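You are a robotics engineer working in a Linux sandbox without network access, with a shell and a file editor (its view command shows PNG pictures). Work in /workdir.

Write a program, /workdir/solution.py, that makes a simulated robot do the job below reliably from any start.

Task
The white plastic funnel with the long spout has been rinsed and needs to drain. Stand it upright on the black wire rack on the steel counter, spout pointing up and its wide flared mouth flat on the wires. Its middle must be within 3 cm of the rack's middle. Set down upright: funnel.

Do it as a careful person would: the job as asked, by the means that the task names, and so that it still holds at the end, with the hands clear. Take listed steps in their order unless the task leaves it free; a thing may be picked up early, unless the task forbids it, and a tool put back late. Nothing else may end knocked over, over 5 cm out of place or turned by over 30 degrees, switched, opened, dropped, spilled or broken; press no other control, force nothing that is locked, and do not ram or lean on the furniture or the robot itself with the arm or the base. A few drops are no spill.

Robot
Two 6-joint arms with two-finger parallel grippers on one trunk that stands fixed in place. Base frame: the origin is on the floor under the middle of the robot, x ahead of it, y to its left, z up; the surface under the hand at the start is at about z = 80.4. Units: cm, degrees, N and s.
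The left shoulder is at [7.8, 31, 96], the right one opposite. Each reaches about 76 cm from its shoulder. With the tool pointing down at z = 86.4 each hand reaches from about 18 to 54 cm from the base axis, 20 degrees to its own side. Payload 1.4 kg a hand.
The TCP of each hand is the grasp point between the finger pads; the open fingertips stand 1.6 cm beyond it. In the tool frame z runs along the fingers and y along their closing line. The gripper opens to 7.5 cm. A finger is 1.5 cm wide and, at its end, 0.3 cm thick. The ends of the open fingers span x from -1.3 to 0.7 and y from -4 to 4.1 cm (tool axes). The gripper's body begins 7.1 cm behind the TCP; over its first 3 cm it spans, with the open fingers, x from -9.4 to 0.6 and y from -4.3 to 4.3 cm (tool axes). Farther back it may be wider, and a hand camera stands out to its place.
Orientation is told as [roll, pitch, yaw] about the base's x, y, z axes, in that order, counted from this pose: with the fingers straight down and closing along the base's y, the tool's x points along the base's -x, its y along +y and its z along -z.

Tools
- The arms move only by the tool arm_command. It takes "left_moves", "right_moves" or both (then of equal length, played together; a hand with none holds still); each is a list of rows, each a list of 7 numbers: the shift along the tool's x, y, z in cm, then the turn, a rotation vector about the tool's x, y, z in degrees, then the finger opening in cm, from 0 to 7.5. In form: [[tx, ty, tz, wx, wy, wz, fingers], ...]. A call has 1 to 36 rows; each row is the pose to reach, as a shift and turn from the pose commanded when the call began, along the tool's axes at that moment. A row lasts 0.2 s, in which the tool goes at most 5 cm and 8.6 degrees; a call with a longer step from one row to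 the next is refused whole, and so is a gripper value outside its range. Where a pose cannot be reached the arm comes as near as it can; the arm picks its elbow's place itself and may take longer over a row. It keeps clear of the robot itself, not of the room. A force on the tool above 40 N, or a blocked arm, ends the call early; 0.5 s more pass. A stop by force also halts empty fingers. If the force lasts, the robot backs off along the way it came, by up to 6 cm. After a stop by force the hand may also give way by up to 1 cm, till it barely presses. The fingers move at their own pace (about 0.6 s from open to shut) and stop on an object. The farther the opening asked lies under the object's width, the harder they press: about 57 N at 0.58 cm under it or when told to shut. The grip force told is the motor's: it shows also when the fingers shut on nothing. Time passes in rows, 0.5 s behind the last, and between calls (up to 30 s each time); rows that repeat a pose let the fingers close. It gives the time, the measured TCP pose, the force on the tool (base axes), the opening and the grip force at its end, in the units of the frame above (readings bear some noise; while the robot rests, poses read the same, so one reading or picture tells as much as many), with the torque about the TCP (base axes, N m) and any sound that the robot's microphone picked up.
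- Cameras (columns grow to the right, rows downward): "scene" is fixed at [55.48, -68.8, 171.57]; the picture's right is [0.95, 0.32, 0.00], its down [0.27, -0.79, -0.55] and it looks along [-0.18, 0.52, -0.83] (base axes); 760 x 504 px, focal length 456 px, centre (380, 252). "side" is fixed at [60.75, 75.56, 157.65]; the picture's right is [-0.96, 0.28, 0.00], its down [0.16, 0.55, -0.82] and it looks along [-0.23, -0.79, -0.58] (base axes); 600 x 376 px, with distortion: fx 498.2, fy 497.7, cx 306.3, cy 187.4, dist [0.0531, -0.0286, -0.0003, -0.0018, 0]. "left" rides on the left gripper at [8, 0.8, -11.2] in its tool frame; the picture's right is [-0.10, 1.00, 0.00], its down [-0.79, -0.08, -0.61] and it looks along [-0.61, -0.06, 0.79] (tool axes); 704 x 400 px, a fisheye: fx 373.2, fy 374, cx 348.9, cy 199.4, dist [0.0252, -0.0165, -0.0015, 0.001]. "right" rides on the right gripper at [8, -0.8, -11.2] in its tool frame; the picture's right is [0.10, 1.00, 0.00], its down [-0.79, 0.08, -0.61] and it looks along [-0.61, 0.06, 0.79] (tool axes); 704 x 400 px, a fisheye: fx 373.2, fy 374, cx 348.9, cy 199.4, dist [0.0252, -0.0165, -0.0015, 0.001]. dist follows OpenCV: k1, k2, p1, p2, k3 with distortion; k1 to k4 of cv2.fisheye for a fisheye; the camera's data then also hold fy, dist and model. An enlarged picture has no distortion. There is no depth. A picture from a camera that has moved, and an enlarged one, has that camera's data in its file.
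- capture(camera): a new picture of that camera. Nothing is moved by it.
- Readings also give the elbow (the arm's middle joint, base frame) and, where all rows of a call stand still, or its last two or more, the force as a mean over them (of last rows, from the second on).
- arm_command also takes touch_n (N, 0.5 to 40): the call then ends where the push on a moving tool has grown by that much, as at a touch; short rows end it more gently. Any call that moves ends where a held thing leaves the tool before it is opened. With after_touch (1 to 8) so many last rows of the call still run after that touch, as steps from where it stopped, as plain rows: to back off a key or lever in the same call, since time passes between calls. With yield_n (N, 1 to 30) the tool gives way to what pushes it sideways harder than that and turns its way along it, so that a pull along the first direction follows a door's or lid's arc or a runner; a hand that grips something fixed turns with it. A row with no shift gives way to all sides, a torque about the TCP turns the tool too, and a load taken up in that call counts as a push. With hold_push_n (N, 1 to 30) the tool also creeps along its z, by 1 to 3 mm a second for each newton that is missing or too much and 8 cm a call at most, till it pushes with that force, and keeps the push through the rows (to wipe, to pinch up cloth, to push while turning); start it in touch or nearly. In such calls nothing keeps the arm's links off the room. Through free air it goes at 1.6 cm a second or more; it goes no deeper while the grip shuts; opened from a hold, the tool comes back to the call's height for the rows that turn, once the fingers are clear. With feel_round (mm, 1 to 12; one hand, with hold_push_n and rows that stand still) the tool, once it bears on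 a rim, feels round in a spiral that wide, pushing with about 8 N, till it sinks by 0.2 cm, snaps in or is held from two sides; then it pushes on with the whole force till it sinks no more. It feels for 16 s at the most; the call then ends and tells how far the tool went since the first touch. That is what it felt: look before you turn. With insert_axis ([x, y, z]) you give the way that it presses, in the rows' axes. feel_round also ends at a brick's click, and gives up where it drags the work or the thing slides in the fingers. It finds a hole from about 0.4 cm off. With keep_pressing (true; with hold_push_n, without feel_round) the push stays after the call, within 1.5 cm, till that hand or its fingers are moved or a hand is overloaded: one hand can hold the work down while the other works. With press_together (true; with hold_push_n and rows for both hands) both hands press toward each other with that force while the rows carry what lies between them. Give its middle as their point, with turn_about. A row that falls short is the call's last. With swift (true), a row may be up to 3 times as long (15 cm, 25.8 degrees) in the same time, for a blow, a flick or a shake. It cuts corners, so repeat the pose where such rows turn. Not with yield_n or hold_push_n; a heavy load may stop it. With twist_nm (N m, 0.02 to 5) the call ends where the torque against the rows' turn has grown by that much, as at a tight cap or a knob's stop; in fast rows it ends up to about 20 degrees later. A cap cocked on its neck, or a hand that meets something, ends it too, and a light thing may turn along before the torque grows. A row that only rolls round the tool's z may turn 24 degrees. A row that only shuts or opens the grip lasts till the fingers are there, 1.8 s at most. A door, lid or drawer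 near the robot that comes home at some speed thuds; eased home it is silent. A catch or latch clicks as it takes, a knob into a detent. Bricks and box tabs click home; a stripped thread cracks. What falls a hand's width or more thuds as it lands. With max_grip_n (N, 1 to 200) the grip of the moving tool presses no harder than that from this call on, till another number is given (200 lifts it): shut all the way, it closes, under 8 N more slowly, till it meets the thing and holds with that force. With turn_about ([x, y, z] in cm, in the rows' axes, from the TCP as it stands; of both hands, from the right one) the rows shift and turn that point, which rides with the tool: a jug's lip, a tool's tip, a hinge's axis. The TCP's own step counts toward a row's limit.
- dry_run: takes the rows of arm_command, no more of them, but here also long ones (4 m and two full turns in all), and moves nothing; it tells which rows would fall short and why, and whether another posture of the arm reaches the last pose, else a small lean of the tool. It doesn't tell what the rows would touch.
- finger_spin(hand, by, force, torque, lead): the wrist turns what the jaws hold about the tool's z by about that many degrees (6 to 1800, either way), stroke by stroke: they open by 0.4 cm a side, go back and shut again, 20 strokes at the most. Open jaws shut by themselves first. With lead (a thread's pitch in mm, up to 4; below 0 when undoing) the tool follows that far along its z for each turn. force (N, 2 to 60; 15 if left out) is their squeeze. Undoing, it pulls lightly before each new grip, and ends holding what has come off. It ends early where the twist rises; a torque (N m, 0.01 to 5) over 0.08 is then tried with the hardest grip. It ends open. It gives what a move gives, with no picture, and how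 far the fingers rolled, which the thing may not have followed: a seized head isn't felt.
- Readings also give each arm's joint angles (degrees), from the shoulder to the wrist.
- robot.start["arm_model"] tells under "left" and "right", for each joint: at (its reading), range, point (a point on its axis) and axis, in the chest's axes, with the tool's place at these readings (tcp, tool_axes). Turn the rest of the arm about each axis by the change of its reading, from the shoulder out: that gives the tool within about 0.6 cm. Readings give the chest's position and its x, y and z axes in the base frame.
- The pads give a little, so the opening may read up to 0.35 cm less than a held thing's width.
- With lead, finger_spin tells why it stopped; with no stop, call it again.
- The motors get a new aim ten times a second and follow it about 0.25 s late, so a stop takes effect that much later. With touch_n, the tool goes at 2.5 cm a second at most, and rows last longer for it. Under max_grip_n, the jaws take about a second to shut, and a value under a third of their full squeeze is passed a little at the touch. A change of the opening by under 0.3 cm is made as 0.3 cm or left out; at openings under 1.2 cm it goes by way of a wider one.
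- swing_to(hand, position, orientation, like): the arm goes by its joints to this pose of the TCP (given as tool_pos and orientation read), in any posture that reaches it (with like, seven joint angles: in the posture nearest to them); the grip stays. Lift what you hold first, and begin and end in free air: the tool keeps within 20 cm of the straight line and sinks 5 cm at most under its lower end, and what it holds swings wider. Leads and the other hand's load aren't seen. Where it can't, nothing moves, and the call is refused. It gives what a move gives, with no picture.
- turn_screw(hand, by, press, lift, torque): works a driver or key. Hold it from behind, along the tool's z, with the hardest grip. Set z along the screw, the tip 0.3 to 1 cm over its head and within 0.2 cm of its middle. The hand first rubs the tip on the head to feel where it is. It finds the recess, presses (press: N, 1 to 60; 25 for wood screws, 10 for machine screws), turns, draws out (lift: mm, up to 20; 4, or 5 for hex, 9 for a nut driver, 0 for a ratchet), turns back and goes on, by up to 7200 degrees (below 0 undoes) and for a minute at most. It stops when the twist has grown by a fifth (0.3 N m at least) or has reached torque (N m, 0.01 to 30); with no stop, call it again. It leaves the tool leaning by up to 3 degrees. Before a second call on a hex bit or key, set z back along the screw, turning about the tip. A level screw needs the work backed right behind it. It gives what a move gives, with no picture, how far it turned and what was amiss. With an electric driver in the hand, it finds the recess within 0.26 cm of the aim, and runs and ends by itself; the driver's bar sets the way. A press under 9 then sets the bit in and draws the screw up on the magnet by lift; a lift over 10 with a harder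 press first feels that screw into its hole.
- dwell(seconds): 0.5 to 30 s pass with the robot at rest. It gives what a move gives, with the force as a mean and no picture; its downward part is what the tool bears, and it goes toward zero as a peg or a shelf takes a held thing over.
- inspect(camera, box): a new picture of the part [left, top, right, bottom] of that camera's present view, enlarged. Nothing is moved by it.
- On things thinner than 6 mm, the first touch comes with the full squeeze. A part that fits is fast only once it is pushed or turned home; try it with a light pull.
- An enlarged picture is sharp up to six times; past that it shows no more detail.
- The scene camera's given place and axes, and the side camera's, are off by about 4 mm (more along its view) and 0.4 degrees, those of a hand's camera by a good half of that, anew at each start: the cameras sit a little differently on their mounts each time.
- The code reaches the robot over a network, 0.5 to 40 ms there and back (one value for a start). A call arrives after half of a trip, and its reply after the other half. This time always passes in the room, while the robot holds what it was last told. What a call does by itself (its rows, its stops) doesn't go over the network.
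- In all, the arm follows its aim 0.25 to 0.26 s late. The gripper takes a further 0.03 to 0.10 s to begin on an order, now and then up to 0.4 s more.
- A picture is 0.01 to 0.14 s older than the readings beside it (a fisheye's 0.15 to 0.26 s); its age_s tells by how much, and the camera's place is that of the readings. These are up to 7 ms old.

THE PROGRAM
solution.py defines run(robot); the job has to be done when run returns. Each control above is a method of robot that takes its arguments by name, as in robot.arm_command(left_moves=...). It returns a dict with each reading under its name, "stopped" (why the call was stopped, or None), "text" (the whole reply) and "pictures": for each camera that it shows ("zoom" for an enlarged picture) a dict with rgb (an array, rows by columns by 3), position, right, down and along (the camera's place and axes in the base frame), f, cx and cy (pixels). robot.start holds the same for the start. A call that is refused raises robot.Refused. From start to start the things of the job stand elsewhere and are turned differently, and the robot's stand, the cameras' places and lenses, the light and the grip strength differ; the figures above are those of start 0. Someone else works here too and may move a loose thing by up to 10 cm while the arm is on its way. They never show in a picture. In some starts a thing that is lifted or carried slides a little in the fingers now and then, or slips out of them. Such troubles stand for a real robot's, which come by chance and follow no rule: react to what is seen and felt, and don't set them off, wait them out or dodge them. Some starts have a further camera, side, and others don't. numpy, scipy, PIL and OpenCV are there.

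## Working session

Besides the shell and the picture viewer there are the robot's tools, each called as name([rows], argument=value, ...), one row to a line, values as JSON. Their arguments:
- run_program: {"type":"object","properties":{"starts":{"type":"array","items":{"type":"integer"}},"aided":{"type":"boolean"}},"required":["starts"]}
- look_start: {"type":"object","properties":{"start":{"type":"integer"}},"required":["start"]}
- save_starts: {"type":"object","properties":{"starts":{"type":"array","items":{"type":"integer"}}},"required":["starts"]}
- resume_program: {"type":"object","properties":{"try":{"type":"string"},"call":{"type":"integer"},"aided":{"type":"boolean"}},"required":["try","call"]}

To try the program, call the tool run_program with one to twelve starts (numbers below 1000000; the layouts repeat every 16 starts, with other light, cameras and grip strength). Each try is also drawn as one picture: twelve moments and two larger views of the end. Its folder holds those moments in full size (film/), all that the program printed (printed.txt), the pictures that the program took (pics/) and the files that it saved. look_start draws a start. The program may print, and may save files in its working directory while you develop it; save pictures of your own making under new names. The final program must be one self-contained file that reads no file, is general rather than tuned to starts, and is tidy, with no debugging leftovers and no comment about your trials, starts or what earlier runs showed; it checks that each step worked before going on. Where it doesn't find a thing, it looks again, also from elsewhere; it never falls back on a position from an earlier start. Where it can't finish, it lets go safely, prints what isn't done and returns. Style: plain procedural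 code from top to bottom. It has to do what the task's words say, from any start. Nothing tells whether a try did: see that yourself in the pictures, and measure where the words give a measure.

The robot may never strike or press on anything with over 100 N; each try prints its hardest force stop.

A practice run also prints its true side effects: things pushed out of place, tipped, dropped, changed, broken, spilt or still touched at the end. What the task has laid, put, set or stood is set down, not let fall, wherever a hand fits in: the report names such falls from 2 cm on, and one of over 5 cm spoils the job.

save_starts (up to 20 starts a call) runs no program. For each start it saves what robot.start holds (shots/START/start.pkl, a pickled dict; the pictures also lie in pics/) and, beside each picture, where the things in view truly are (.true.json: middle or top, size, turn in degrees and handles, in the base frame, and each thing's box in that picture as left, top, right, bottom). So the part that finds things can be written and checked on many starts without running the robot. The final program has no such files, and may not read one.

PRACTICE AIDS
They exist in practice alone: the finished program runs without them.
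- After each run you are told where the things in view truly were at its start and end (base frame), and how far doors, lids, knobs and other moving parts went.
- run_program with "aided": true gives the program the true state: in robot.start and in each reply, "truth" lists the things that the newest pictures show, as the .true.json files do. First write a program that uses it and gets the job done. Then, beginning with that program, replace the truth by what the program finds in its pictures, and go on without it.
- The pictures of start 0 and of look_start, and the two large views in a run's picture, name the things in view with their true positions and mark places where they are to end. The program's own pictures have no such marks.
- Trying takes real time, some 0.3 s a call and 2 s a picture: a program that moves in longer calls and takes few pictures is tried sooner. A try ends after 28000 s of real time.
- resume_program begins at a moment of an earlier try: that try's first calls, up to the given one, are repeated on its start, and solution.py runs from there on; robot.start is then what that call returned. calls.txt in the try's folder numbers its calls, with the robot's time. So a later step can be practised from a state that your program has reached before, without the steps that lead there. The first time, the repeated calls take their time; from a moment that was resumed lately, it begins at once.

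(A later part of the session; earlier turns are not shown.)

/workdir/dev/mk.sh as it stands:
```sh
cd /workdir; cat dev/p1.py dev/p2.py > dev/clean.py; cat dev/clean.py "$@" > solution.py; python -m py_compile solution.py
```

View /workdir/runs/024_start300/film.png

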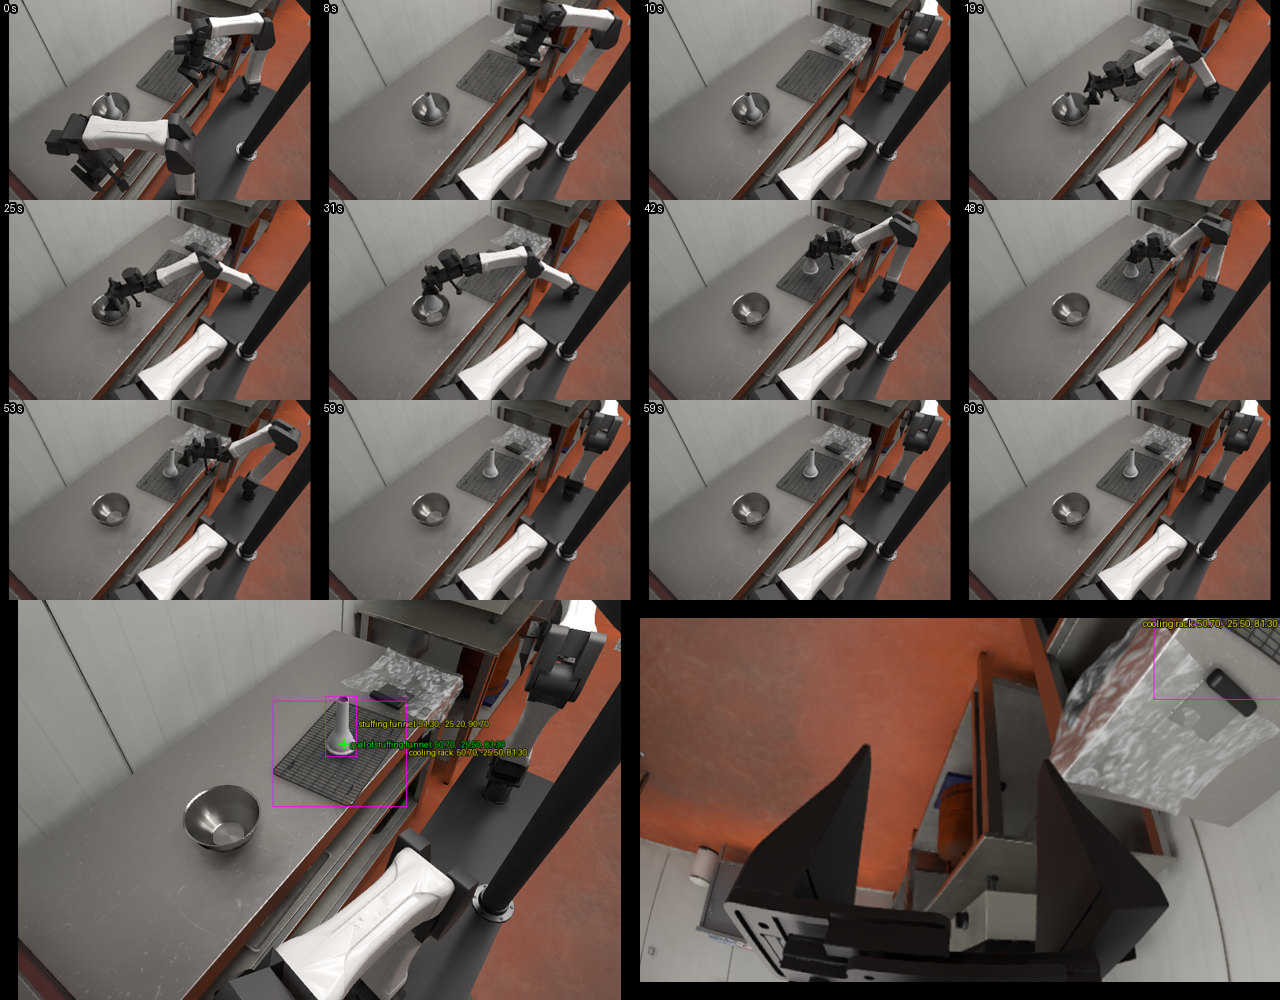

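View /workdir/runs/024_start301/film.png

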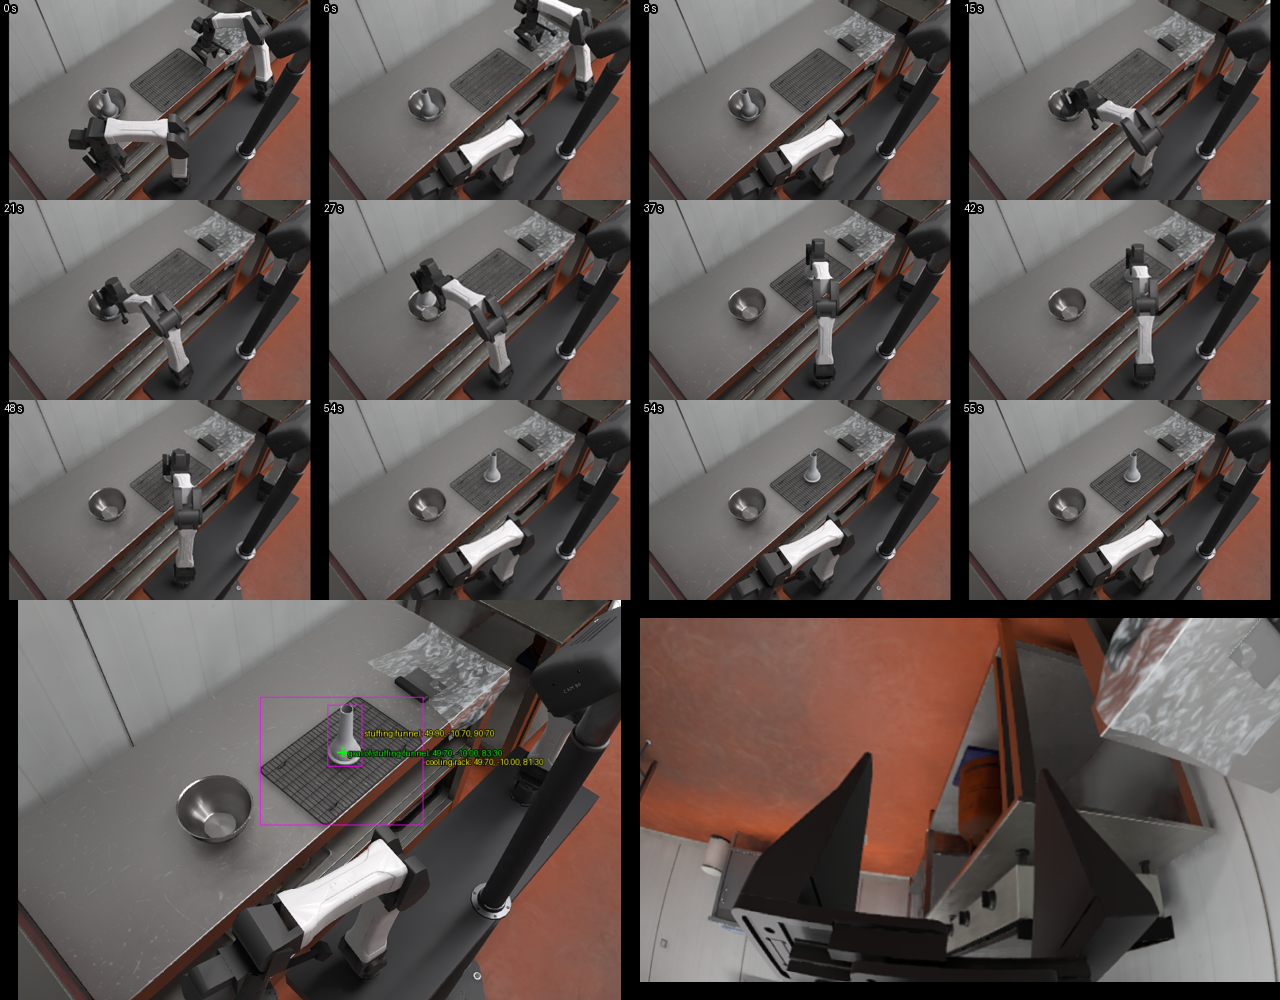

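run_program(starts=[302,303,304,305,306,307,308,309,310,311,312,313])

```text
start 302: the program ran to its end; ended at 60 s after 40 calls; force stops 0; side effects: none; picture: runs/025_start302/film.png
truly, at the start (base frame, cm): stuffing funnel middle [62.0, 13.0, 90.0], turned -90.0 degrees; cooling rack middle [58.3, -31.2, 81.3], turned 128.0 degrees
truly, at the end (base frame, cm): stuffing funnel middle [59.0, -31.2, 90.7], turned -127.0 degrees; cooling rack middle [58.3, -31.2, 81.3], turned 128.0 degrees
Done: the funnel stands on its mouth in the middle of the rack.

start 303: the program ran to its end; ended at 234 s after 134 calls; force stops 0; side effects: stuffing funnel was dropped, not set down; picture: runs/025_start303/film.png
truly, at the start (base frame, cm): stuffing funnel middle [62.0, 28.0, 90.0], turned -90.0 degrees; cooling rack middle [70.1, -13.5, 81.3], turned 165.0 degrees
truly, at the end (base frame, cm): stuffing funnel middle [70.2, -14.1, 90.7], turned -67.0 degrees; cooling rack middle [70.1, -13.5, 81.3], turned 165.0 degrees
The fingers have lost their hold on the funnel; taking it again.
The fingers have lost their hold on the funnel; taking it again.
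The fingers have lost their hold on the funnel; taking it again.
The spout isn't seen where it was; looking again.
Done: the funnel stands on its mouth in the middle of the rack.

start 304: the program ran to its end; ended at 116 s after 59 calls; force stops 0; side effects: none; picture: runs/025_start304/film.png
truly, at the start (base frame, cm): stuffing funnel middle [47.0, 18.0, 90.0], turned -90.0 degrees; cooling rack middle [46.9, -26.4, 81.3], turned 73.0 degrees; steel mixing bowl middle [47.0, 18.0, 84.9], turned -90.0 degrees
truly, at the end (base frame, cm): stuffing funnel middle [47.5, -26.8, 90.7], turned -113.0 degrees; cooling rack middle [46.9, -26.4, 81.3], turned 73.0 degrees; plastic sheet middle [38.5, -67.5, 79.4], its own corners [[25.6, -50.9, 74.5], [27.0, -81.3, 71.2], [57.9, -83.5, 82.3], [60.8, -53.3, 81.0]], 64% lying open; bench scraper middle [46.6, -57.9, 81.6], turned 175.0 degrees
The fingers have lost their hold on the funnel; taking it again.
Done: the funnel stands on its mouth in the middle of the rack.

start 305: the program ran to its end; ended at 58 s after 42 calls; force stops 0; side effects: none; picture: runs/025_start305/film.png
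truly, at the start (base frame, cm): stuffing funnel middle [52.0, 23.0, 90.0], turned -90.0 degrees; cooling rack middle [42.0, -19.7, 81.3], turned -88.0 degrees; steel mixing bowl middle [52.0, 23.0, 84.9], turned -90.0 degrees
truly, at the end (base frame, cm): stuffing funnel middle [42.5, -20.7, 90.7], turned -135.0 degrees; cooling rack middle [42.0, -19.7, 81.3], turned -88.0 degrees; plastic sheet middle [43.5, -62.5, 79.4], its own corners [[30.2, -46.0, 74.5], [32.9, -76.0, 71.5], [63.1, -78.3, 82.0], [65.9, -48.4, 81.1]], 64% lying open
Done: the funnel stands on its mouth in the middle of the rack.

start 306: the program ran to its end; ended at 54 s after 37 calls; force stops 0; side effects: none; picture: runs/025_start306/film.png
truly, at the start (base frame, cm): stuffing funnel middle [52.0, 28.0, 90.0], turned -90.0 degrees; cooling rack middle [53.0, -8.9, 81.3], turned -74.0 degrees; steel mixing bowl middle [52.0, 28.0, 84.9], turned -90.0 degrees
truly, at the end (base frame, cm): stuffing funnel middle [53.5, -9.5, 90.7], turned -127.0 degrees; cooling rack middle [53.0, -8.9, 81.3], turned -74.0 degrees; bench scraper middle [43.0, -47.8, 81.6], turned 176.0 degrees; plastic sheet middle [43.5, -57.5, 79.4], its own corners [[30.3, -41.0, 74.5], [32.7, -71.0, 71.4], [63.0, -73.4, 82.0], [65.9, -43.5, 81.1]], 64% lying open
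Done: the funnel stands on its mouth in the middle of the rack.

start 307: the program ran to its end; ended at 61 s after 39 calls; force stops 0; side effects: none; picture: runs/025_start307/film.png
truly, at the start (base frame, cm): stuffing funnel middle [67.0, 8.0, 90.0], turned -90.0 degrees; cooling rack middle [66.0, -33.0, 81.3], turned 67.0 degrees
truly, at the end (base frame, cm): stuffing funnel middle [66.0, -33.7, 90.7], turned -124.0 degrees; cooling rack middle [66.0, -33.0, 81.3], turned 67.0 degrees
Done: the funnel stands on its mouth in the middle of the rack.

start 308: the program ran to its end; ended at 55 s after 37 calls; force stops 0; side effects: none; picture: runs/025_start308/film.png
truly, at the start (base frame, cm): stuffing funnel middle [52.0, 13.0, 90.0], turned -90.0 degrees; cooling rack middle [59.6, -26.0, 81.3], turned -105.0 degrees; steel mixing bowl middle [52.0, 13.0, 84.9], turned -90.0 degrees
truly, at the end (base frame, cm): stuffing funnel middle [60.0, -26.0, 90.7], turned -128.0 degrees; cooling rack middle [59.6, -26.0, 81.3], turned -105.0 degrees
Done: the funnel stands on its mouth in the middle of the rack.

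start 309: the program ran to its end; ended at 213 s after 128 calls; force stops 0; side effects: none; picture: runs/025_start309/film.png
truly, at the start (base frame, cm): stuffing funnel middle [57.0, 23.0, 90.0], turned -90.0 degrees; cooling rack middle [62.0, -19.8, 81.3], turned 19.0 degrees; steel mixing bowl middle [57.0, 23.0, 84.9], turned -90.0 degrees
truly, at the end (base frame, cm): stuffing funnel middle [62.6, -19.3, 90.7], turned -135.0 degrees; cooling rack middle [62.0, -19.8, 81.3], turned 19.0 degrees
The fingers have lost their hold on the funnel; taking it again.
The spout isn't seen where it was; looking again.
The fingers have lost their hold on the funnel; taking it again.
The fingers have lost their hold on the funnel; taking it again.
Done: the funnel stands on its mouth in the middle of the rack.

start 310: the program ran to its end; ended at 99 s after 67 calls; force stops 0; side effects: none; picture: runs/025_start310/film.png
truly, at the start (base frame, cm): stuffing funnel middle [67.0, 13.0, 90.0], turned -90.0 degrees; cooling rack middle [60.4, -30.8, 81.3], turned 85.0 degrees
truly, at the end (base frame, cm): stuffing funnel middle [61.1, -30.4, 90.7], turned -120.0 degrees; cooling rack middle [60.4, -30.8, 81.3], turned 85.0 degrees
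Done: the funnel stands on its mouth in the middle of the rack.

start 311: the program ran to its end; ended at 90 s after 54 calls; force stops 0; side effects: none; picture: runs/025_start311/film.png
truly, at the start (base frame, cm): stuffing funnel middle [47.0, 23.0, 90.0], turned -90.0 degrees; cooling rack middle [58.1, -18.3, 81.3], turned 137.0 degrees; steel mixing bowl middle [47.0, 23.0, 84.9], turned -90.0 degrees
truly, at the end (base frame, cm): stuffing funnel middle [59.1, -18.6, 90.7], turned -126.0 degrees; cooling rack middle [58.1, -18.3, 81.3], turned 137.0 degrees; plastic sheet middle [38.5, -62.5, 79.4], its own corners [[25.4, -45.9, 74.5], [27.5, -76.1, 71.3], [58.0, -78.3, 82.1], [60.8, -48.3, 81.0]], 63% lying open
The fingers have lost their hold on the funnel; taking it again.
Done: the funnel stands on its mouth in the middle of the rack.

start 312: the program ran to its end; ended at 56 s after 36 calls; force stops 0; side effects: none; picture: runs/025_start312/film.png
truly, at the start (base frame, cm): stuffing funnel middle [47.0, 13.0, 90.0], turned -90.0 degrees; cooling rack middle [40.1, -19.2, 81.3], turned 97.0 degrees; steel mixing bowl middle [47.0, 13.0, 84.9], turned -90.0 degrees
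truly, at the end (base frame, cm): stuffing funnel middle [40.2, -19.7, 90.7], turned -121.0 degrees; cooling rack middle [40.1, -19.2, 81.3], turned 97.0 degrees; plastic sheet middle [38.6, -72.5, 79.3], its own corners [[25.2, -56.2, 74.4], [27.5, -86.0, 71.1], [58.0, -88.3, 82.0], [60.8, -58.4, 81.1]], 63% lying open; bench scraper middle [46.3, -62.8, 81.6], turned 175.0 degrees
Done: the funnel stands on its mouth in the middle of the rack.

start 313: the program ran to its end; ended at 55 s after 37 calls; force stops 0; side effects: none; picture: runs/025_start313/film.png
truly, at the start (base frame, cm): stuffing funnel middle [52.0, 28.0, 90.0], turned -90.0 degrees; cooling rack middle [56.1, -10.1, 81.3], turned 150.0 degrees; steel mixing bowl middle [52.0, 28.0, 84.9], turned -90.0 degrees
truly, at the end (base frame, cm): stuffing funnel middle [56.1, -11.1, 90.7], turned -127.0 degrees; cooling rack middle [56.1, -10.1, 81.3], turned 150.0 degrees; plastic sheet middle [43.5, -57.5, 79.4], its own corners [[30.1, -41.0, 74.5], [32.9, -70.9, 71.5], [63.1, -73.3, 82.0], [65.9, -43.4, 81.1]], 64% lying open
Done: the funnel stands on its mouth in the middle of the rack.
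```

View /workdir/runs/025_start303/film.png

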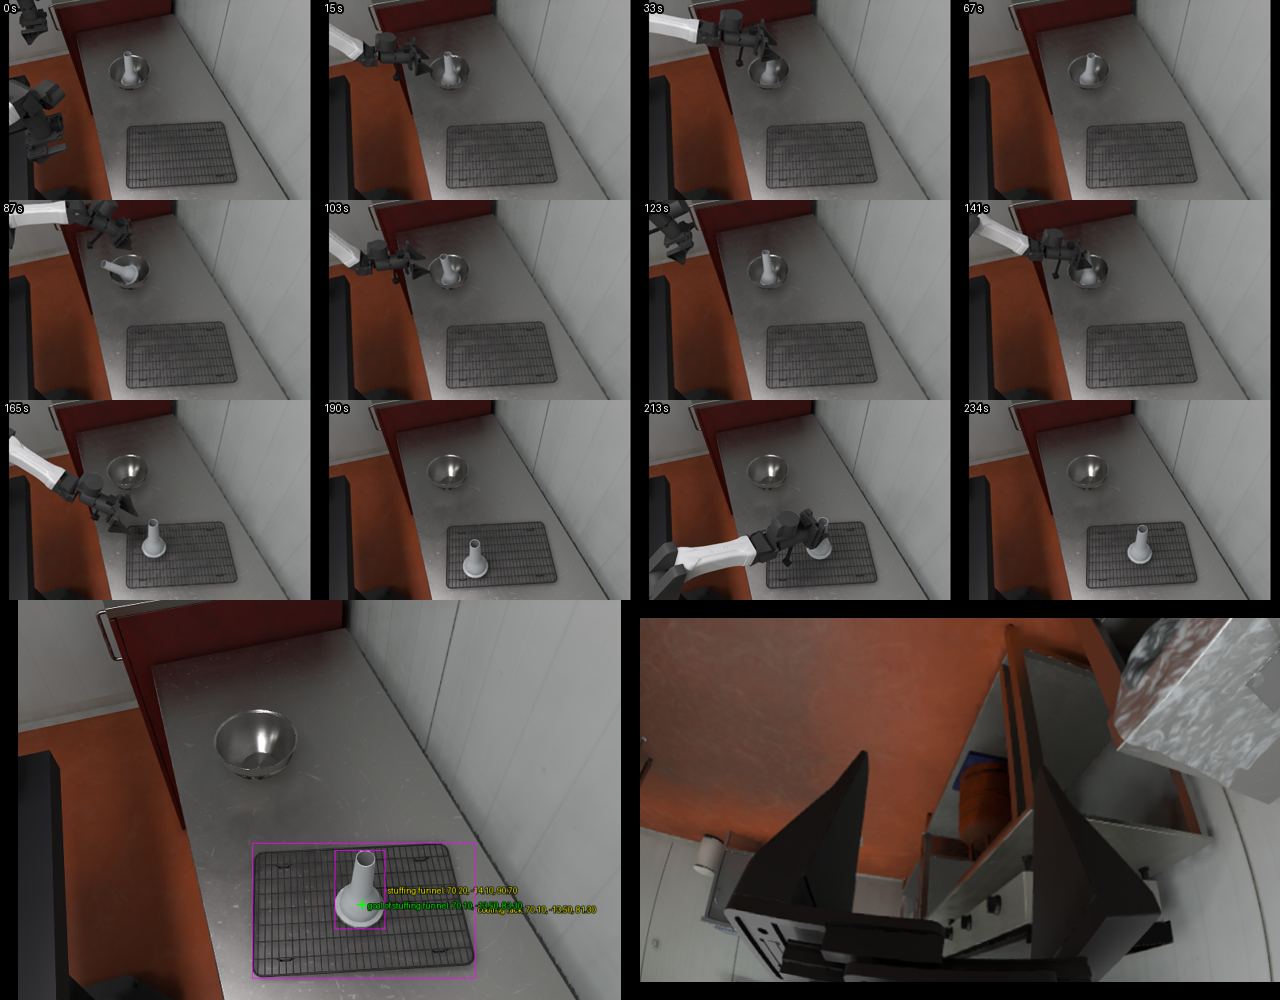

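View /workdir/runs/025_start309/film.png

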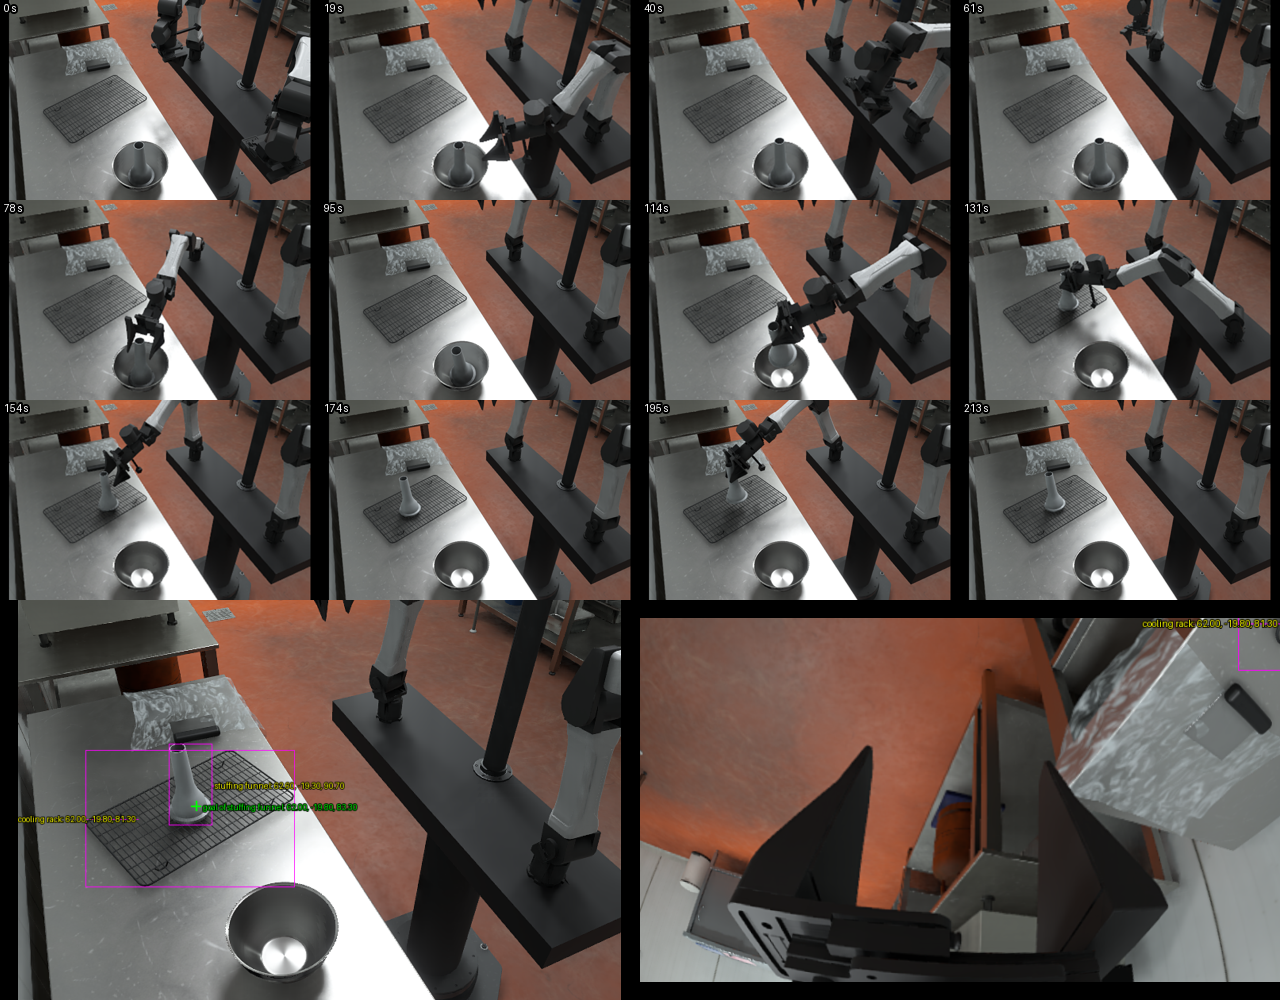

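```bash
cd /workdir && ls runs/025_start303 && cat runs/025_start303/calls.txt | cut -c1-220 | head -140; cat dev/wrap.py; cat dev/sumry.py
```

```text
calls.txt
film
film.png
pics
printed.txt
solution.py
1 3.5 s arm_command
2 4.7 s swing_to
3 5.7 s arm_command
4 7.7 s swing_to
5 7.8 s capture
6 7.9 s inspect
7 8.2 s inspect
8 8.7 s inspect
9 11.5 s swing_to
10 15.2 s arm_command
11 15.3 s capture
12 18.1 s arm_command
13 18.1 s capture
14 20.8 s arm_command
15 23.7 s arm_command
16 27.1 s arm_command
17 28.3 s arm_command
18 30.6 s arm_command
19 32.5 s arm_command
20 35.2 s arm_command
21 38.5 s arm_command
22 40.3 s swing_to
23 40.3 s capture
24 40.4 s inspect
25 40.8 s inspect
26 41.2 s inspect
27 66.7 s inspect
28 67.1 s inspect
29 67.4 s inspect
30 67.8 s inspect
31 68.1 s inspect
32 68.5 s inspect
33 71.2 s swing_to
34 74.8 s arm_command
35 74.8 s capture
36 77.6 s arm_command
37 77.7 s capture
38 80.4 s arm_command
39 82.9 s arm_command
40 86.5 s arm_command
41 87.8 s arm_command
42 90.5 s arm_command
43 93.5 s arm_command
44 95.1 s swing_to
45 95.1 s capture
46 95.3 s inspect
47 95.6 s inspect
48 96.0 s inspect
49 98.9 s swing_to
50 103.2 s arm_command
51 103.2 s capture
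52 106.2 s arm_command
53 106.2 s capture
54 108.9 s arm_command
55 111.4 s arm_command
56 115.0 s arm_command
57 116.3 s arm_command
58 119.0 s arm_command
59 123.4 s arm_command
60 125.1 s swing_to
61 125.1 s capture
62 125.2 s inspect
63 125.5 s inspect
64 125.9 s inspect
65 128.7 s swing_to
66 132.4 s arm_command
67 132.4 s capture
68 135.3 s arm_command
69 135.4 s capture
70 138.0 s arm_command
71 140.7 s arm_command
72 144.1 s arm_command
73 145.2 s arm_command
74 147.9 s arm_command
75 151.0 s arm_command
76 154.2 s arm_command
77 154.3 s capture
78 154.4 s inspect
79 154.5 s inspect
80 157.5 s arm_command
81 158.4 s arm_command
82 159.3 s arm_command
83 160.3 s arm_command
84 161.2 s arm_command
85 162.3 s arm_command
86 165.0 s arm_command
87 169.9 s arm_command
88 171.9 s swing_to
89 172.0 s capture
90 172.1 s inspect
91 172.4 s inspect
92 172.8 s inspect
93 175.9 s swing_to
94 179.9 s arm_command
95 179.9 s capture
96 181.7 s arm_command
97 184.4 s arm_command
98 188.5 s arm_command
99 190.4 s swing_to
100 190.4 s capture
101 190.6 s inspect
102 190.8 s inspect
103 191.3 s inspect
104 194.3 s swing_to
105 198.0 s arm_command
106 198.1 s capture
107 201.1 s arm_command
108 201.2 s capture
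109 204.0 s arm_command
110 206.9 s arm_command
111 209.1 s arm_command
112 210.2 s arm_command
113 212.7 s arm_command
114 212.7 s capture
115 212.9 s inspect
116 213.0 s inspect
117 213.5 s capture
118 213.6 s inspect
119 213.8 s inspect
120 216.7 s arm_command
121 217.6 s arm_command
122 218.5 s arm_command
123 219.4 s arm_command
124 220.3 s arm_command
125 221.3 s arm_command
126 222.2 s arm_command
127 223.7 s arm_command
128 226.4 s arm_command
129 231.6 s arm_command
130 233.3 s swing_to
131 233.3 s capture
132 233.5 s inspect
133 233.9 s inspect
134 234.4 s inspect


# ---- development wrapper ----
import pickle, time
np.set_printoptions(precision=2, suppress=True, linewidth=220)
LOG = open('log.txt', 'w'); TRUTH = {}; FITS = []; CLOCK = [0]
def log(*a):
    print(f'{CLOCK[0]:6.1f}', *a, file=LOG, flush=True)
def true_funnel():
    t = TRUTH.get('stuffing funnel')
    return (np.array(t['centre']), t['tilt']) if t else (np.zeros(3), -1)
class Proxy:
    def __init__(self, robot, hide=()):
        self.robot, self.Refused, self.n = robot, robot.Refused, 0
        self.start = dict(robot.start); self.start['pictures'] = {k: v for k, v in robot.start['pictures'].items() if k not in hide}
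        for t in robot.start.get('truth', []): TRUTH[t['name']] = t
    def __getattr__(self, name):
        def call(**k):
            self.n += 1
            r = getattr(self.robot, name)(**k)
            for t in r.get('truth') or []: TRUTH[t['name']] = t
            CLOCK[0] = r.get('clock', CLOCK[0])
            for p in r.get('pictures', {}).values(): p['n'] = self.n
            if r.get('stopped'): log('   STOP', self.n, name, r['stopped'][:150])
            if name == 'arm_command' and ('short' in r['text'] or 'reach' in r['text']): log('   TEXT', self.n, r['text'][-250:].replace('\n', ' '))
            return r
        return call
def hook(name, after):
    inner = globals()[name]
    def outer(*a, **k):
        r = inner(*a, **k); after(r, *a, **k); return r
    globals()[name] = outer
hook('make_view', lambda r, p: r.update(pic=p))
def _fit(r, view, guess, shift, lean, shares, white_wall=False):
    (foot, axis), q = r; c, tilt = true_funnel()
    log('   fit', view['pic'].get('n'), view.get('camera', 'zoom'), 'moved', foot + 12 * axis - guess[0] - 12 * guess[1], f'lean {angle_between(axis, guess[1]):.0f}', 'err', foot + 8.5 * axis - c, f'tilt {angle_between(axis, UP):.0f}/{tilt}', q, f'{q @ shares:.2f}')
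    FITS.append(dict(pic=view['pic'], camera=view.get('camera', 'zoom'), guess=guess, args=(shift, lean, shares, white_wall), result=r, truth=(c, tilt)))
hook('fit_funnel', _fit)
def _rack(r, view, rough):
    t = TRUTH.get('cooling rack')
    log('   rack', view['pic'].get('n'), 'err', r[0][:3] - ([*t['centre'][:2], 82.2] if t else 0), r[1])
hook('fit_rack', _rack)
def _survey(w, robot, arms, last):
    if w is None: return log('SURVEY none')
    t = TRUTH.get('cooling rack'); c, tilt = true_funnel()
    log('SURVEY foot', w['funnel'][0], 'axis', w['funnel'][1], 'rack', w['rack'], 'bowl', w['bowl'][:2], f"off {level_distance(w['funnel'][0], w['rack']):.2f}", f"true {level_distance(c, np.array(t['centre'])):.2f}" if t else '', 'true bowl', [(b['centre'], b.get('turn'), b.get('yaw'), b.get('tilt')) for k, b in TRUTH.items() if 'bowl' in k])
hook('survey', _survey)
hook('plan_grasp', lambda g, w: log('PLAN', g and (g[0], GRIPS[g[1]], wrist_of(g[0], g[2]).round(0))))
hook('plan_place', lambda g, w, hand, grip: log('   place', g and (g[0], f"off {level_distance(g[0], w['rack']):.1f}")))
def _state(tag):
    def after(r, robot, arms, *a, **k):
        hand = [h for h in a if isinstance(h, str)][0]
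        p, R = measured(arms, hand); c, tilt = true_funnel()
        log(tag, r, 'at', p, 'lag', p - arms['aim'][hand][0], 'w', grip_width(arms, hand), 'true', c, tilt)
    return after
for name in ('pick_up', 'carry', 'set_down', 'let_go'): hook(name, _state(name.upper()))
def _raise(r, robot, arms, hand, h):
    c, tilt = true_funnel(); z = measured(arms, hand)[0][2]
    log(f"      step {h:.1f} z {z:.2f} lag {z - arms['aim'][hand][0][2]:.2f} foot {c[2] - 8.5:.1f} tilt {tilt}")
hook('raise_by', _raise)
hook('follow', lambda r, robot, arms, hand, path, pace: arms['opening'][hand] < 1 and pace > 2 and log('      carry', r, measured(arms, hand)[0], 'w', grip_width(arms, hand), *true_funnel()))
real_run = run
def prelude(robot):
    return Proxy(robot)
def run(robot):
    try:
        real_run(prelude(robot))
    finally:
        pickle.dump(FITS, open('fits.pkl', 'wb'))
import sys,glob,re
for pat in sys.argv[1:]:
  for run in sorted(glob.glob('runs/'+pat)):
    L=open(run+'/log.txt').read().splitlines()
    plans=[re.search(r"\('(\w+)', array\(\[(.*?)\]",l) for l in L if ' PLAN' in l]
    ws=[float(re.search(r' w ([\d.]+)',l).group(1)) for l in L if 'PICK_UP True' in l or 'SET_DOWN' in l or 'CARRY False' in l]
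    stops=[l[:7]+l.split('):')[1][:28] if '):' in l else l[:90] for l in L if 'STOP' in l]
    sv=[l for l in L if 'SURVEY' in l]
    hz=[re.search(r'err \[(.*?)\]',l).group(1).split() for l in L if re.search(r'fit \d+ (left|right)',l)]
    print(run[5:],[p and p.group(1)[0]+p.group(2).replace(' ','') for p in plans],'w',ws,'off',[s.split('off')[-1] for s in sv[1:]],'herr',hz[:1],stops)
```

```bash
cd /workdir && sh dev/mk.sh dev/wrap.py && echo built
```

```text
built
```

run_program(starts=[303,309,304,311], aided=true)

```text
start 303: the program ran to its end; ended at 100 s after 63 calls; force stops 0; side effects: none; picture: runs/026_start303/film.png
truly, at the start (base frame, cm): stuffing funnel middle [62.0, 28.0, 90.0], turned -90.0 degrees; cooling rack middle [70.1, -13.5, 81.3], turned 165.0 degrees
truly, at the end (base frame, cm): stuffing funnel middle [70.3, -13.7, 90.7], turned -133.0 degrees; cooling rack middle [70.1, -13.5, 81.3], turned 165.0 degrees
Done: the funnel stands on its mouth in the middle of the rack.

start 309: the program ran to its end; ended at 102 s after 66 calls; force stops 0; side effects: none; picture: runs/026_start309/film.png
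truly, at the start (base frame, cm): stuffing funnel middle [57.0, 23.0, 90.0], turned -90.0 degrees; cooling rack middle [62.0, -19.8, 81.3], turned 19.0 degrees; steel mixing bowl middle [57.0, 23.0, 84.9], turned -90.0 degrees
truly, at the end (base frame, cm): stuffing funnel middle [62.5, -19.1, 90.7], turned -114.0 degrees; cooling rack middle [62.0, -19.8, 81.3], turned 19.0 degrees
Done: the funnel stands on its mouth in the middle of the rack.

start 304: the program ran to its end; ended at 65 s after 44 calls; force stops 0; side effects: none; picture: runs/026_start304/film.png
truly, at the start (base frame, cm): stuffing funnel middle [47.0, 18.0, 90.0], turned -90.0 degrees; cooling rack middle [46.9, -26.4, 81.3], turned 73.0 degrees; steel mixing bowl middle [47.0, 18.0, 84.9], turned -90.0 degrees
truly, at the end (base frame, cm): stuffing funnel middle [47.6, -26.8, 90.7], turned -134.0 degrees; cooling rack middle [46.9, -26.4, 81.3], turned 73.0 degrees; plastic sheet middle [38.5, -67.5, 79.4], its own corners [[25.6, -50.9, 74.5], [27.0, -81.3, 71.2], [57.9, -83.5, 82.3], [60.8, -53.3, 81.0]], 64% lying open; bench scraper middle [46.6, -57.9, 81.6], turned 175.0 degrees
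Done: the funnel stands on its mouth in the middle of the rack.

start 311: the program ran to its end; ended at 62 s after 41 calls; force stops 0; side effects: none; picture: runs/026_start311/film.png
truly, at the start (base frame, cm): stuffing funnel middle [47.0, 23.0, 90.0], turned -90.0 degrees; cooling rack middle [58.1, -18.3, 81.3], turned 137.0 degrees; steel mixing bowl middle [47.0, 23.0, 84.9], turned -90.0 degrees
truly, at the end (base frame, cm): stuffing funnel middle [58.9, -18.2, 90.7], turned -131.0 degrees; cooling rack middle [58.1, -18.3, 81.3], turned 137.0 degrees; plastic sheet middle [38.5, -62.5, 79.4], its own corners [[25.4, -45.9, 74.5], [27.5, -76.1, 71.3], [58.0, -78.3, 82.1], [60.8, -48.3, 81.0]], 63% lying open
Done: the funnel stands on its mouth in the middle of the rack.
```

run_program(starts=[303,309,304,311])

```text
start 303: the program ran to its end; ended at 99 s after 63 calls; force stops 0; side effects: none; picture: runs/027_start303/film.png
truly, at the start (base frame, cm): stuffing funnel middle [62.0, 28.0, 90.0], turned -90.0 degrees; cooling rack middle [70.1, -13.5, 81.3], turned 165.0 degrees
truly, at the end (base frame, cm): stuffing funnel middle [70.5, -13.8, 90.7], turned -131.0 degrees; cooling rack middle [70.1, -13.5, 81.3], turned 165.0 degrees
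Done: the funnel stands on its mouth in the middle of the rack.

start 309: the program ran to its end; ended at 188 s after 111 calls; force stops 0; side effects: none; picture: runs/027_start309/film.png
truly, at the start (base frame, cm): stuffing funnel middle [57.0, 23.0, 90.0], turned -90.0 degrees; cooling rack middle [62.0, -19.8, 81.3], turned 19.0 degrees; steel mixing bowl middle [57.0, 23.0, 84.9], turned -90.0 degrees
truly, at the end (base frame, cm): stuffing funnel middle [62.7, -19.9, 90.7], turned -128.0 degrees; cooling rack middle [62.0, -19.8, 81.3], turned 19.0 degrees
The fingers have lost their hold on the funnel; taking it again.
The spout isn't seen where it was; looking again.
The fingers have lost their hold on the funnel; taking it again.
Done: the funnel stands on its mouth in the middle of the rack.

start 304: the program ran to its end; ended at 65 s after 43 calls; force stops 0; side effects: none; picture: runs/027_start304/film.png
truly, at the start (base frame, cm): stuffing funnel middle [47.0, 18.0, 90.0], turned -90.0 degrees; cooling rack middle [46.9, -26.4, 81.3], turned 73.0 degrees; steel mixing bowl middle [47.0, 18.0, 84.9], turned -90.0 degrees
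truly, at the end (base frame, cm): stuffing funnel middle [47.3, -26.9, 90.7], turned -133.0 degrees; cooling rack middle [46.9, -26.4, 81.3], turned 73.0 degrees; plastic sheet middle [38.5, -67.5, 79.4], its own corners [[25.6, -50.9, 74.5], [27.0, -81.3, 71.2], [57.9, -83.5, 82.3], [60.8, -53.3, 81.0]], 64% lying open; bench scraper middle [46.6, -57.9, 81.6], turned 175.0 degrees
Done: the funnel stands on its mouth in the middle of the rack.

start 311: the program ran to its end; ended at 62 s after 40 calls; force stops 0; side effects: none; picture: runs/027_start311/film.png
truly, at the start (base frame, cm): stuffing funnel middle [47.0, 23.0, 90.0], turned -90.0 degrees; cooling rack middle [58.1, -18.3, 81.3], turned 137.0 degrees; steel mixing bowl middle [47.0, 23.0, 84.9], turned -90.0 degrees
truly, at the end (base frame, cm): stuffing funnel middle [58.7, -18.5, 90.7], turned -130.0 degrees; cooling rack middle [58.1, -18.3, 81.3], turned 137.0 degrees; plastic sheet middle [38.5, -62.5, 79.4], its own corners [[25.4, -45.9, 74.5], [27.5, -76.1, 71.3], [58.0, -78.3, 82.1], [60.8, -48.3, 81.0]], 63% lying open
Done: the funnel stands on its mouth in the middle of the rack.
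```

```bash
cd /workdir && grep -v "   rack\|step " runs/027_start309/log.txt | cut -c1-200 | sed 's/true \[0. 0. 0.\] -1//; s/\[0. 0. 0.\] -1//'; echo; for s in 303 304 311; do grep "PLAN\|PICK_UP\|carry\|SET_DOWN" runs/027_start$s/log.txt | cut -c1-160; echo; done
```

```text
  10.2    fit 7 zoom moved [-0.43 -1.13 -0.84] lean 2 err [57.61 21.98 89.16] tilt 2/-1 [0.76 0.82 0.6  0.96 0.6 ] 0.77
  10.2    fit 8 zoom moved [-0.49 -0.41  0.07] lean 5 err [33.3  37.08 90.09] tilt 5/-1 [0.3  0.98 0.09 0.16 0.09] 0.31
  10.2 SURVEY foot [58.13 23.6  81.5 ] axis [-0.01 -0.03  1.  ] rack [ 63.31 -19.16  82.2   19.59] bowl [57.63 22.6 ] off 43.07  true bowl []
  10.2 PLAN ('left', array([10.5, 16. ]), array([ -4.,  38.,   5.,  16., -12.,   5.]))
  19.3    fit 11 left moved [-0.33 -0.3  -2.53] lean 5 err [57.46 22.84 88.47] tilt 3/-1 [0.   0.77 0.99 0.89 0.77] 0.77
  22.5    fit 13 left moved [ 0.47 -0.07  0.83] lean 9 err [57.51 22.97 89.33] tilt 9/-1 [0.02 0.92 0.98 0.94 0.92] 0.85
  28.4 PICK_UP True at [58.46 22.77 91.63] lag [-0.11  0.07  0.32] w 3.58 
  28.4    place (array([ 57.68, -15.91,  82.2 ]), 'off 6.5')
  31.7    STOP 16 arm_command stopped in row 8 (left hand): the held thing left the tool; the commanded pose is now the measured one
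  31.7       carry False [ 58.51  22.69 101.84] w 1.96 
  31.7 CARRY False at [ 58.51  22.69 101.84] lag [0. 0. 0.] w 1.96 
  41.7 LET_GO True at [ 10.26  54.13 107.73] lag [-0.   -0.06 -0.12] w 7.5 
  41.7    fit 23 zoom moved [-1.07 -1.53  0.5 ] lean 7 err [57.25 22.78 90.52] tilt 7/-1 [0.8  0.75 0.47 0.94 0.47] 0.73
  41.7    fit 24 zoom moved [0.29 0.1  1.37] lean 4 err [33.99 37.46 91.38] tilt 4/-1 [0.3  0.96 0.18 0.14 0.14] 0.32
  41.7 SURVEY foot [58.02 23.54 81.08] axis [-0.09 -0.09  0.99] rack [ 63.31 -19.17  82.2   19.6 ] bowl [57.13 23.1 ] off 43.03  true bowl []
  41.7 PLAN ('right', array([12., 16.]), array([46., 58.,  4.,  9., -0., -0.]))
  51.6    fit 27 right moved [-3.38 -0.19  3.36] lean 5 err [53.98 22.88 93.91] tilt 12/-1 [0.15 0.73 0.81 0.75 0.73] 0.69
  51.6 PICK_UP False at [50.97 16.23 94.42] lag [-0.03 -0.15  0.14] w 7.5 
  63.6 LET_GO True at [ 10.34 -54.51 107.81] lag [ 0.08 -0.32 -0.04] w 7.5 
  63.6    fit 34 zoom moved [-1.09 -1.63  0.3 ] lean 7 err [57.22 22.7  90.33] tilt 7/-1 [0.81 0.78 0.53 0.95 0.53] 0.76
  63.6    fit 35 zoom moved [ 0.16 -0.02  1.38] lean 5 err [33.99 37.44 91.39] tilt 5/-1 [0.32 0.96 0.16 0.14 0.14] 0.32
  63.6 SURVEY foot [57.96 23.48 80.88] axis [-0.09 -0.09  0.99] rack [ 63.31 -19.16  82.2   19.6 ] bowl [57.13 23.1 ] off 42.98  true bowl []
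  63.6 PLAN ('right', array([12., 16.]), array([46., 58.,  4.,  9.,  0.,  0.]))
  73.6    fit 38 right moved [-3.41 -0.24  3.33] lean 9 err [54.06 22.96 93.75] tilt 17/-1 [0.1  0.66 0.73 0.69 0.66] 0.63
  76.7    fit 40 right moved [0.32 0.76 0.18] lean 4 err [54.12 23.43 93.85] tilt 10/-1 [0.   0.91 0.93 0.9  0.9 ] 0.82
  82.1 PICK_UP True at [54.08 23.26 97.4 ] lag [ 0.13 -0.21  0.69] w 3.56 
  82.1    place (array([ 63.31, -19.16,  82.2 ]), 'off 0.0')
  85.6    STOP 43 arm_command stopped in row 7 (right hand): the held thing left the tool; the commanded pose is now the measured one
  85.6       carry False [ 53.98  23.1  106.23] w 1.08 
  85.6 CARRY False at [ 53.98  23.1  106.23] lag [0. 0. 0.] w 1.08 
  96.3 LET_GO True at [ 10.41 -54.42 107.89] lag [ 0.15 -0.23  0.04] w 7.46 
  96.3    fit 50 zoom moved [-0.49 -1.16 -0.34] lean 9 err [57.76 23.35 89.71] tilt 9/-1 [0.81 0.79 0.42 0.95 0.42] 0.72
  96.3    fit 51 zoom moved [-0.51 -0.51  0.24] lean 5 err [33.27 36.96 90.25] tilt 5/-1 [0.3  0.99 0.11 0.2  0.11] 0.32
  96.3 SURVEY foot [57.16 22.15 80.3 ] axis [0.07 0.14 0.99] rack [ 63.31 -19.17  82.2   19.6 ] bowl [57.13 23.1 ] off 41.77  true bowl []
  96.3 PLAN ('left', array([12., 16.]), array([-4., 39.,  5., 19., -7., -7.]))
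 104.8    fit 54 left moved [-0.23  0.63 -1.21] lean 7 err [57.13 23.91 88.54] tilt 14/-1 [0.   0.8  0.97 0.74 0.74] 0.72
 108.0    fit 56 left moved [ 0.08 -0.05  0.08] lean 2 err [57.54 23.86 88.58] tilt 11/-1 [0.07 0.81 0.98 0.8  0.8 ] 0.76
 113.5 PICK_UP True at [58.52 24.16 92.44] lag [-0.05  0.02  0.35] w 3.52 
 113.5    place (array([ 57.68, -15.92,  82.2 ]), 'off 6.5')
 117.3       carry True [ 58.5   24.18 104.38] w 3.52 
 118.4       carry True [ 58.57  24.1  106.27] w 3.52 
 121.2       carry True [ 61.53  11.37 107.71] w 3.48 
 124.3       carry True [61.4  -2.35 99.34] w 3.48 
 127.0       carry True [ 58.13 -15.79  98.41] w 3.48 
 127.0 CARRY True at [ 58.13 -15.79  98.41] lag [-0.18  0.18 -0.34] w 3.48 
 127.0    fit 66 zoom moved [ 0.01 -1.87  0.58] lean 3 err [ 57.72 -17.58  94.64] tilt 3/-1 [0.58 0.29 0.34 0.37 0.29] 0.53
 127.0    fit 69 zoom moved [-0.54  1.08  1.24] lean 1 err [ 57.16 -14.76  95.3 ] tilt 1/-1 [0.87 0.93 0.4  0.94 0.4 ] 0.86
 127.0    place (array([ 56.73, -16.26,  82.2 ]), 'off 6.5')
 136.1 SET_DOWN True at [ 58.12 -17.36  93.95] lag [0.24 0.06 0.64] w 3.48 
 147.4 LET_GO True at [ 10.26  54.15 107.79] lag [-0.   -0.04 -0.06] w 7.48 
 147.4    fit 82 zoom moved [0.43 1.49 1.19] lean 0 err [ 58.45 -17.49  91.19] tilt 0/-1 [0.82 0.86 0.53 0.93 0.53] 0.77
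 147.4    fit 83 zoom moved [-0.01 -0.1   0.02] lean 4 err [33.54 37.19 90.02] tilt 4/-1 [0.34 0.99 0.15 0.17 0.15] 0.34
 147.4 SURVEY foot [ 58.63 -16.74  82.2 ] axis [-0.01 -0.    1.  ] rack [ 63.31 -19.13  82.2   19.58] bowl [57.13 23.1 ] off 5.25  true bowl []
 147.4 PLAN ('right', array([10.5, 22. ]), array([14., 41.,  7., 22.,  0.,  0.]))
 155.2    fit 86 right moved [-1.96  0.1   2.56] lean 7 err [ 56.96 -16.44  94.29] tilt 7/-1 [0.55 0.83 0.96 0.88 0.83] 0.84
 157.8    fit 88 right moved [-0.35  0.1  -0.35] lean 5 err [ 56.62 -16.27  93.94] tilt 5/-1 [0.23 0.99 1.   0.96 0.96] 0.90
 163.8 PICK_UP True at [ 57.06 -16.2   95.84] lag [-0.09 -0.12  0.32] w 3.62 
 163.8    place (array([ 63.31, -19.13,  82.2 ]), 'off 0.0')
 166.2       carry True [ 56.83 -16.25  97.59] w 3.62 
 167.3       carry True [ 57.03 -16.22  99.5 ] w 3.62 
 169.2       carry True [ 61.83 -18.11 101.22] w 3.6 
 169.2 CARRY True at [ 61.83 -18.11 101.22] lag [-0.13  0.22  0.53] w 3.6 
 169.2    fit 96 zoom moved [-0.24  0.19  0.63] lean 2 err [ 63.05 -19.06  96.46] tilt 2/-1 [0.69 0.08 0.86 0.58 0.08] 0.66
 169.2    fit 99 zoom moved [-1.2   1.21  0.48] lean 3 err [ 62.07 -18.11  96.32] tilt 3/-1 [0.85 0.64 0.17 0.14 0.14] 0.74
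 169.2    place (array([ 62.35, -19.52,  82.2 ]), 'off 0.0')
 176.6 SET_DOWN True at [ 62.38 -19.77  95.99] lag [0.18 0.19 0.38] w 3.6 
 186.5 LET_GO True at [ 10.33 -54.46 107.98] lag [ 0.07 -0.27  0.13] w 7.5 
 186.5    fit 110 zoom moved [0.33 1.51 1.27] lean 1 err [ 63.84 -20.45  91.27] tilt 1/-1 [0.86 0.83 0.79 0.94 0.79] 0.86
 186.5    fit 111 zoom moved [0.24 0.11 0.63] lean 4 err [33.81 37.4  90.63] tilt 4/-1 [0.3  0.99 0.08 0.16 0.08] 0.30
 186.5 SURVEY foot [ 63.91 -19.73  82.2 ] axis [-0.   -0.01  1.  ] rack [ 63.31 -19.15  82.2   19.61] bowl [57.13 23.1 ] off 0.83  true bowl []

   7.8 PLAN ('left', array([10.5, 16. ]), array([-1., 41.,  5., 16.,  0.,  0.]))
  25.2 PICK_UP True at [62.01 28.15 92.49] lag [-0.03  0.12  0.28] w 3.77 true [0. 0. 0.] -1
  28.8       carry True [ 61.89  28.15 102.42] w 3.77 [0. 0. 0.] -1
  29.9       carry True [ 61.82  28.12 104.4 ] w 3.77 [0. 0. 0.] -1
  32.5       carry True [ 64.06  15.45 106.18] w 3.77 [0. 0. 0.] -1
  35.6       carry True [63.53  3.   97.06] w 3.77 [0. 0. 0.] -1
  38.1       carry True [60.63 -8.98 96.83] w 3.77 [0. 0. 0.] -1
  45.1 SET_DOWN True at [61.2  -9.01 93.61] lag [-0.06 -0.16  0.35] w 3.77 true [0. 0. 0.] -1
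  56.1 PLAN ('right', array([10.5, 16. ]), array([21., 45.,  5., 16.,  0.,  0.]))
  73.4 PICK_UP True at [61.81 -9.38 92.89] lag [-0.13  0.02  0.35] w 3.72 true [0. 0. 0.] -1
  75.8       carry True [61.57 -9.47 94.18] w 3.72 [0. 0. 0.] -1
  76.9       carry True [61.76 -9.47 96.52] w 3.72 [0. 0. 0.] -1
  79.2       carry True [ 69.99 -13.81  98.14] w 3.72 [0. 0. 0.] -1
  87.5 SET_DOWN True at [ 70.49 -13.86  92.97] lag [0.09 0.13 0.48] w 3.72 true [0. 0. 0.] -1

   9.1 PLAN ('right', array([10.5, 22. ]), array([49., 50.,  6., 22.,  0.,  0.]))
  27.4 PICK_UP True at [47.67 19.23 93.58] lag [ 0.12 -0.09  0.47] w 3.6 true [0. 0. 0.] -1
  30.9       carry True [ 47.72  19.16 103.18] w 3.6 [0. 0. 0.] -1
  32.0       carry True [ 47.71  19.14 106.34] w 3.6 [0. 0. 0.] -1
  34.8       carry True [ 51.9    6.6  105.47] w 3.6 [0. 0. 0.] -1
  37.7       carry True [53.19 -5.77 98.26] w 3.6 [0. 0. 0.] -1
  40.0       carry True [ 51.78 -16.26  98.4 ] w 3.6 [0. 0. 0.] -1
  42.1       carry True [ 48.61 -25.14  97.88] w 3.6 [0. 0. 0.] -1
  44.8       carry True [ 48.6  -25.15  97.87] w 3.6 [0. 0. 0.] -1
  45.7       carry True [ 48.6  -25.16  97.87] w 3.6 [0. 0. 0.] -1
  47.0       carry True [ 47.91 -26.18  96.56] w 3.6 [0. 0. 0.] -1
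  53.9 SET_DOWN True at [ 48.1  -26.94  93.73] lag [0.17 0.06 0.03] w 3.56 true [0. 0. 0.] -1

  10.2 PLAN ('right', array([10.5, 22. ]), array([53., 54.,  6., 22.,  0.,  0.]))
  28.3 PICK_UP True at [47.73 23.71 93.4 ] lag [-0.13  0.12  0.72] w 3.57 true [0. 0. 0.] -1
  31.8       carry True [ 47.62  23.44 103.68] w 3.57 [0. 0. 0.] -1
  32.9       carry True [ 47.27  22.93 104.12] w 3.57 [0. 0. 0.] -1
  36.0       carry True [ 55.75   8.91 106.11] w 3.57 [0. 0. 0.] -1
  39.6       carry True [59.02 -6.33 98.1 ] w 3.57 [0. 0. 0.] -1
  42.1       carry True [ 58.52 -18.88  98.01] w 3.57 [0. 0. 0.] -1
  51.3 SET_DOWN True at [ 59.55 -18.26  93.58] lag [ 0.05 -0.09  0.14] w 3.55 true [0. 0. 0.] -1
```

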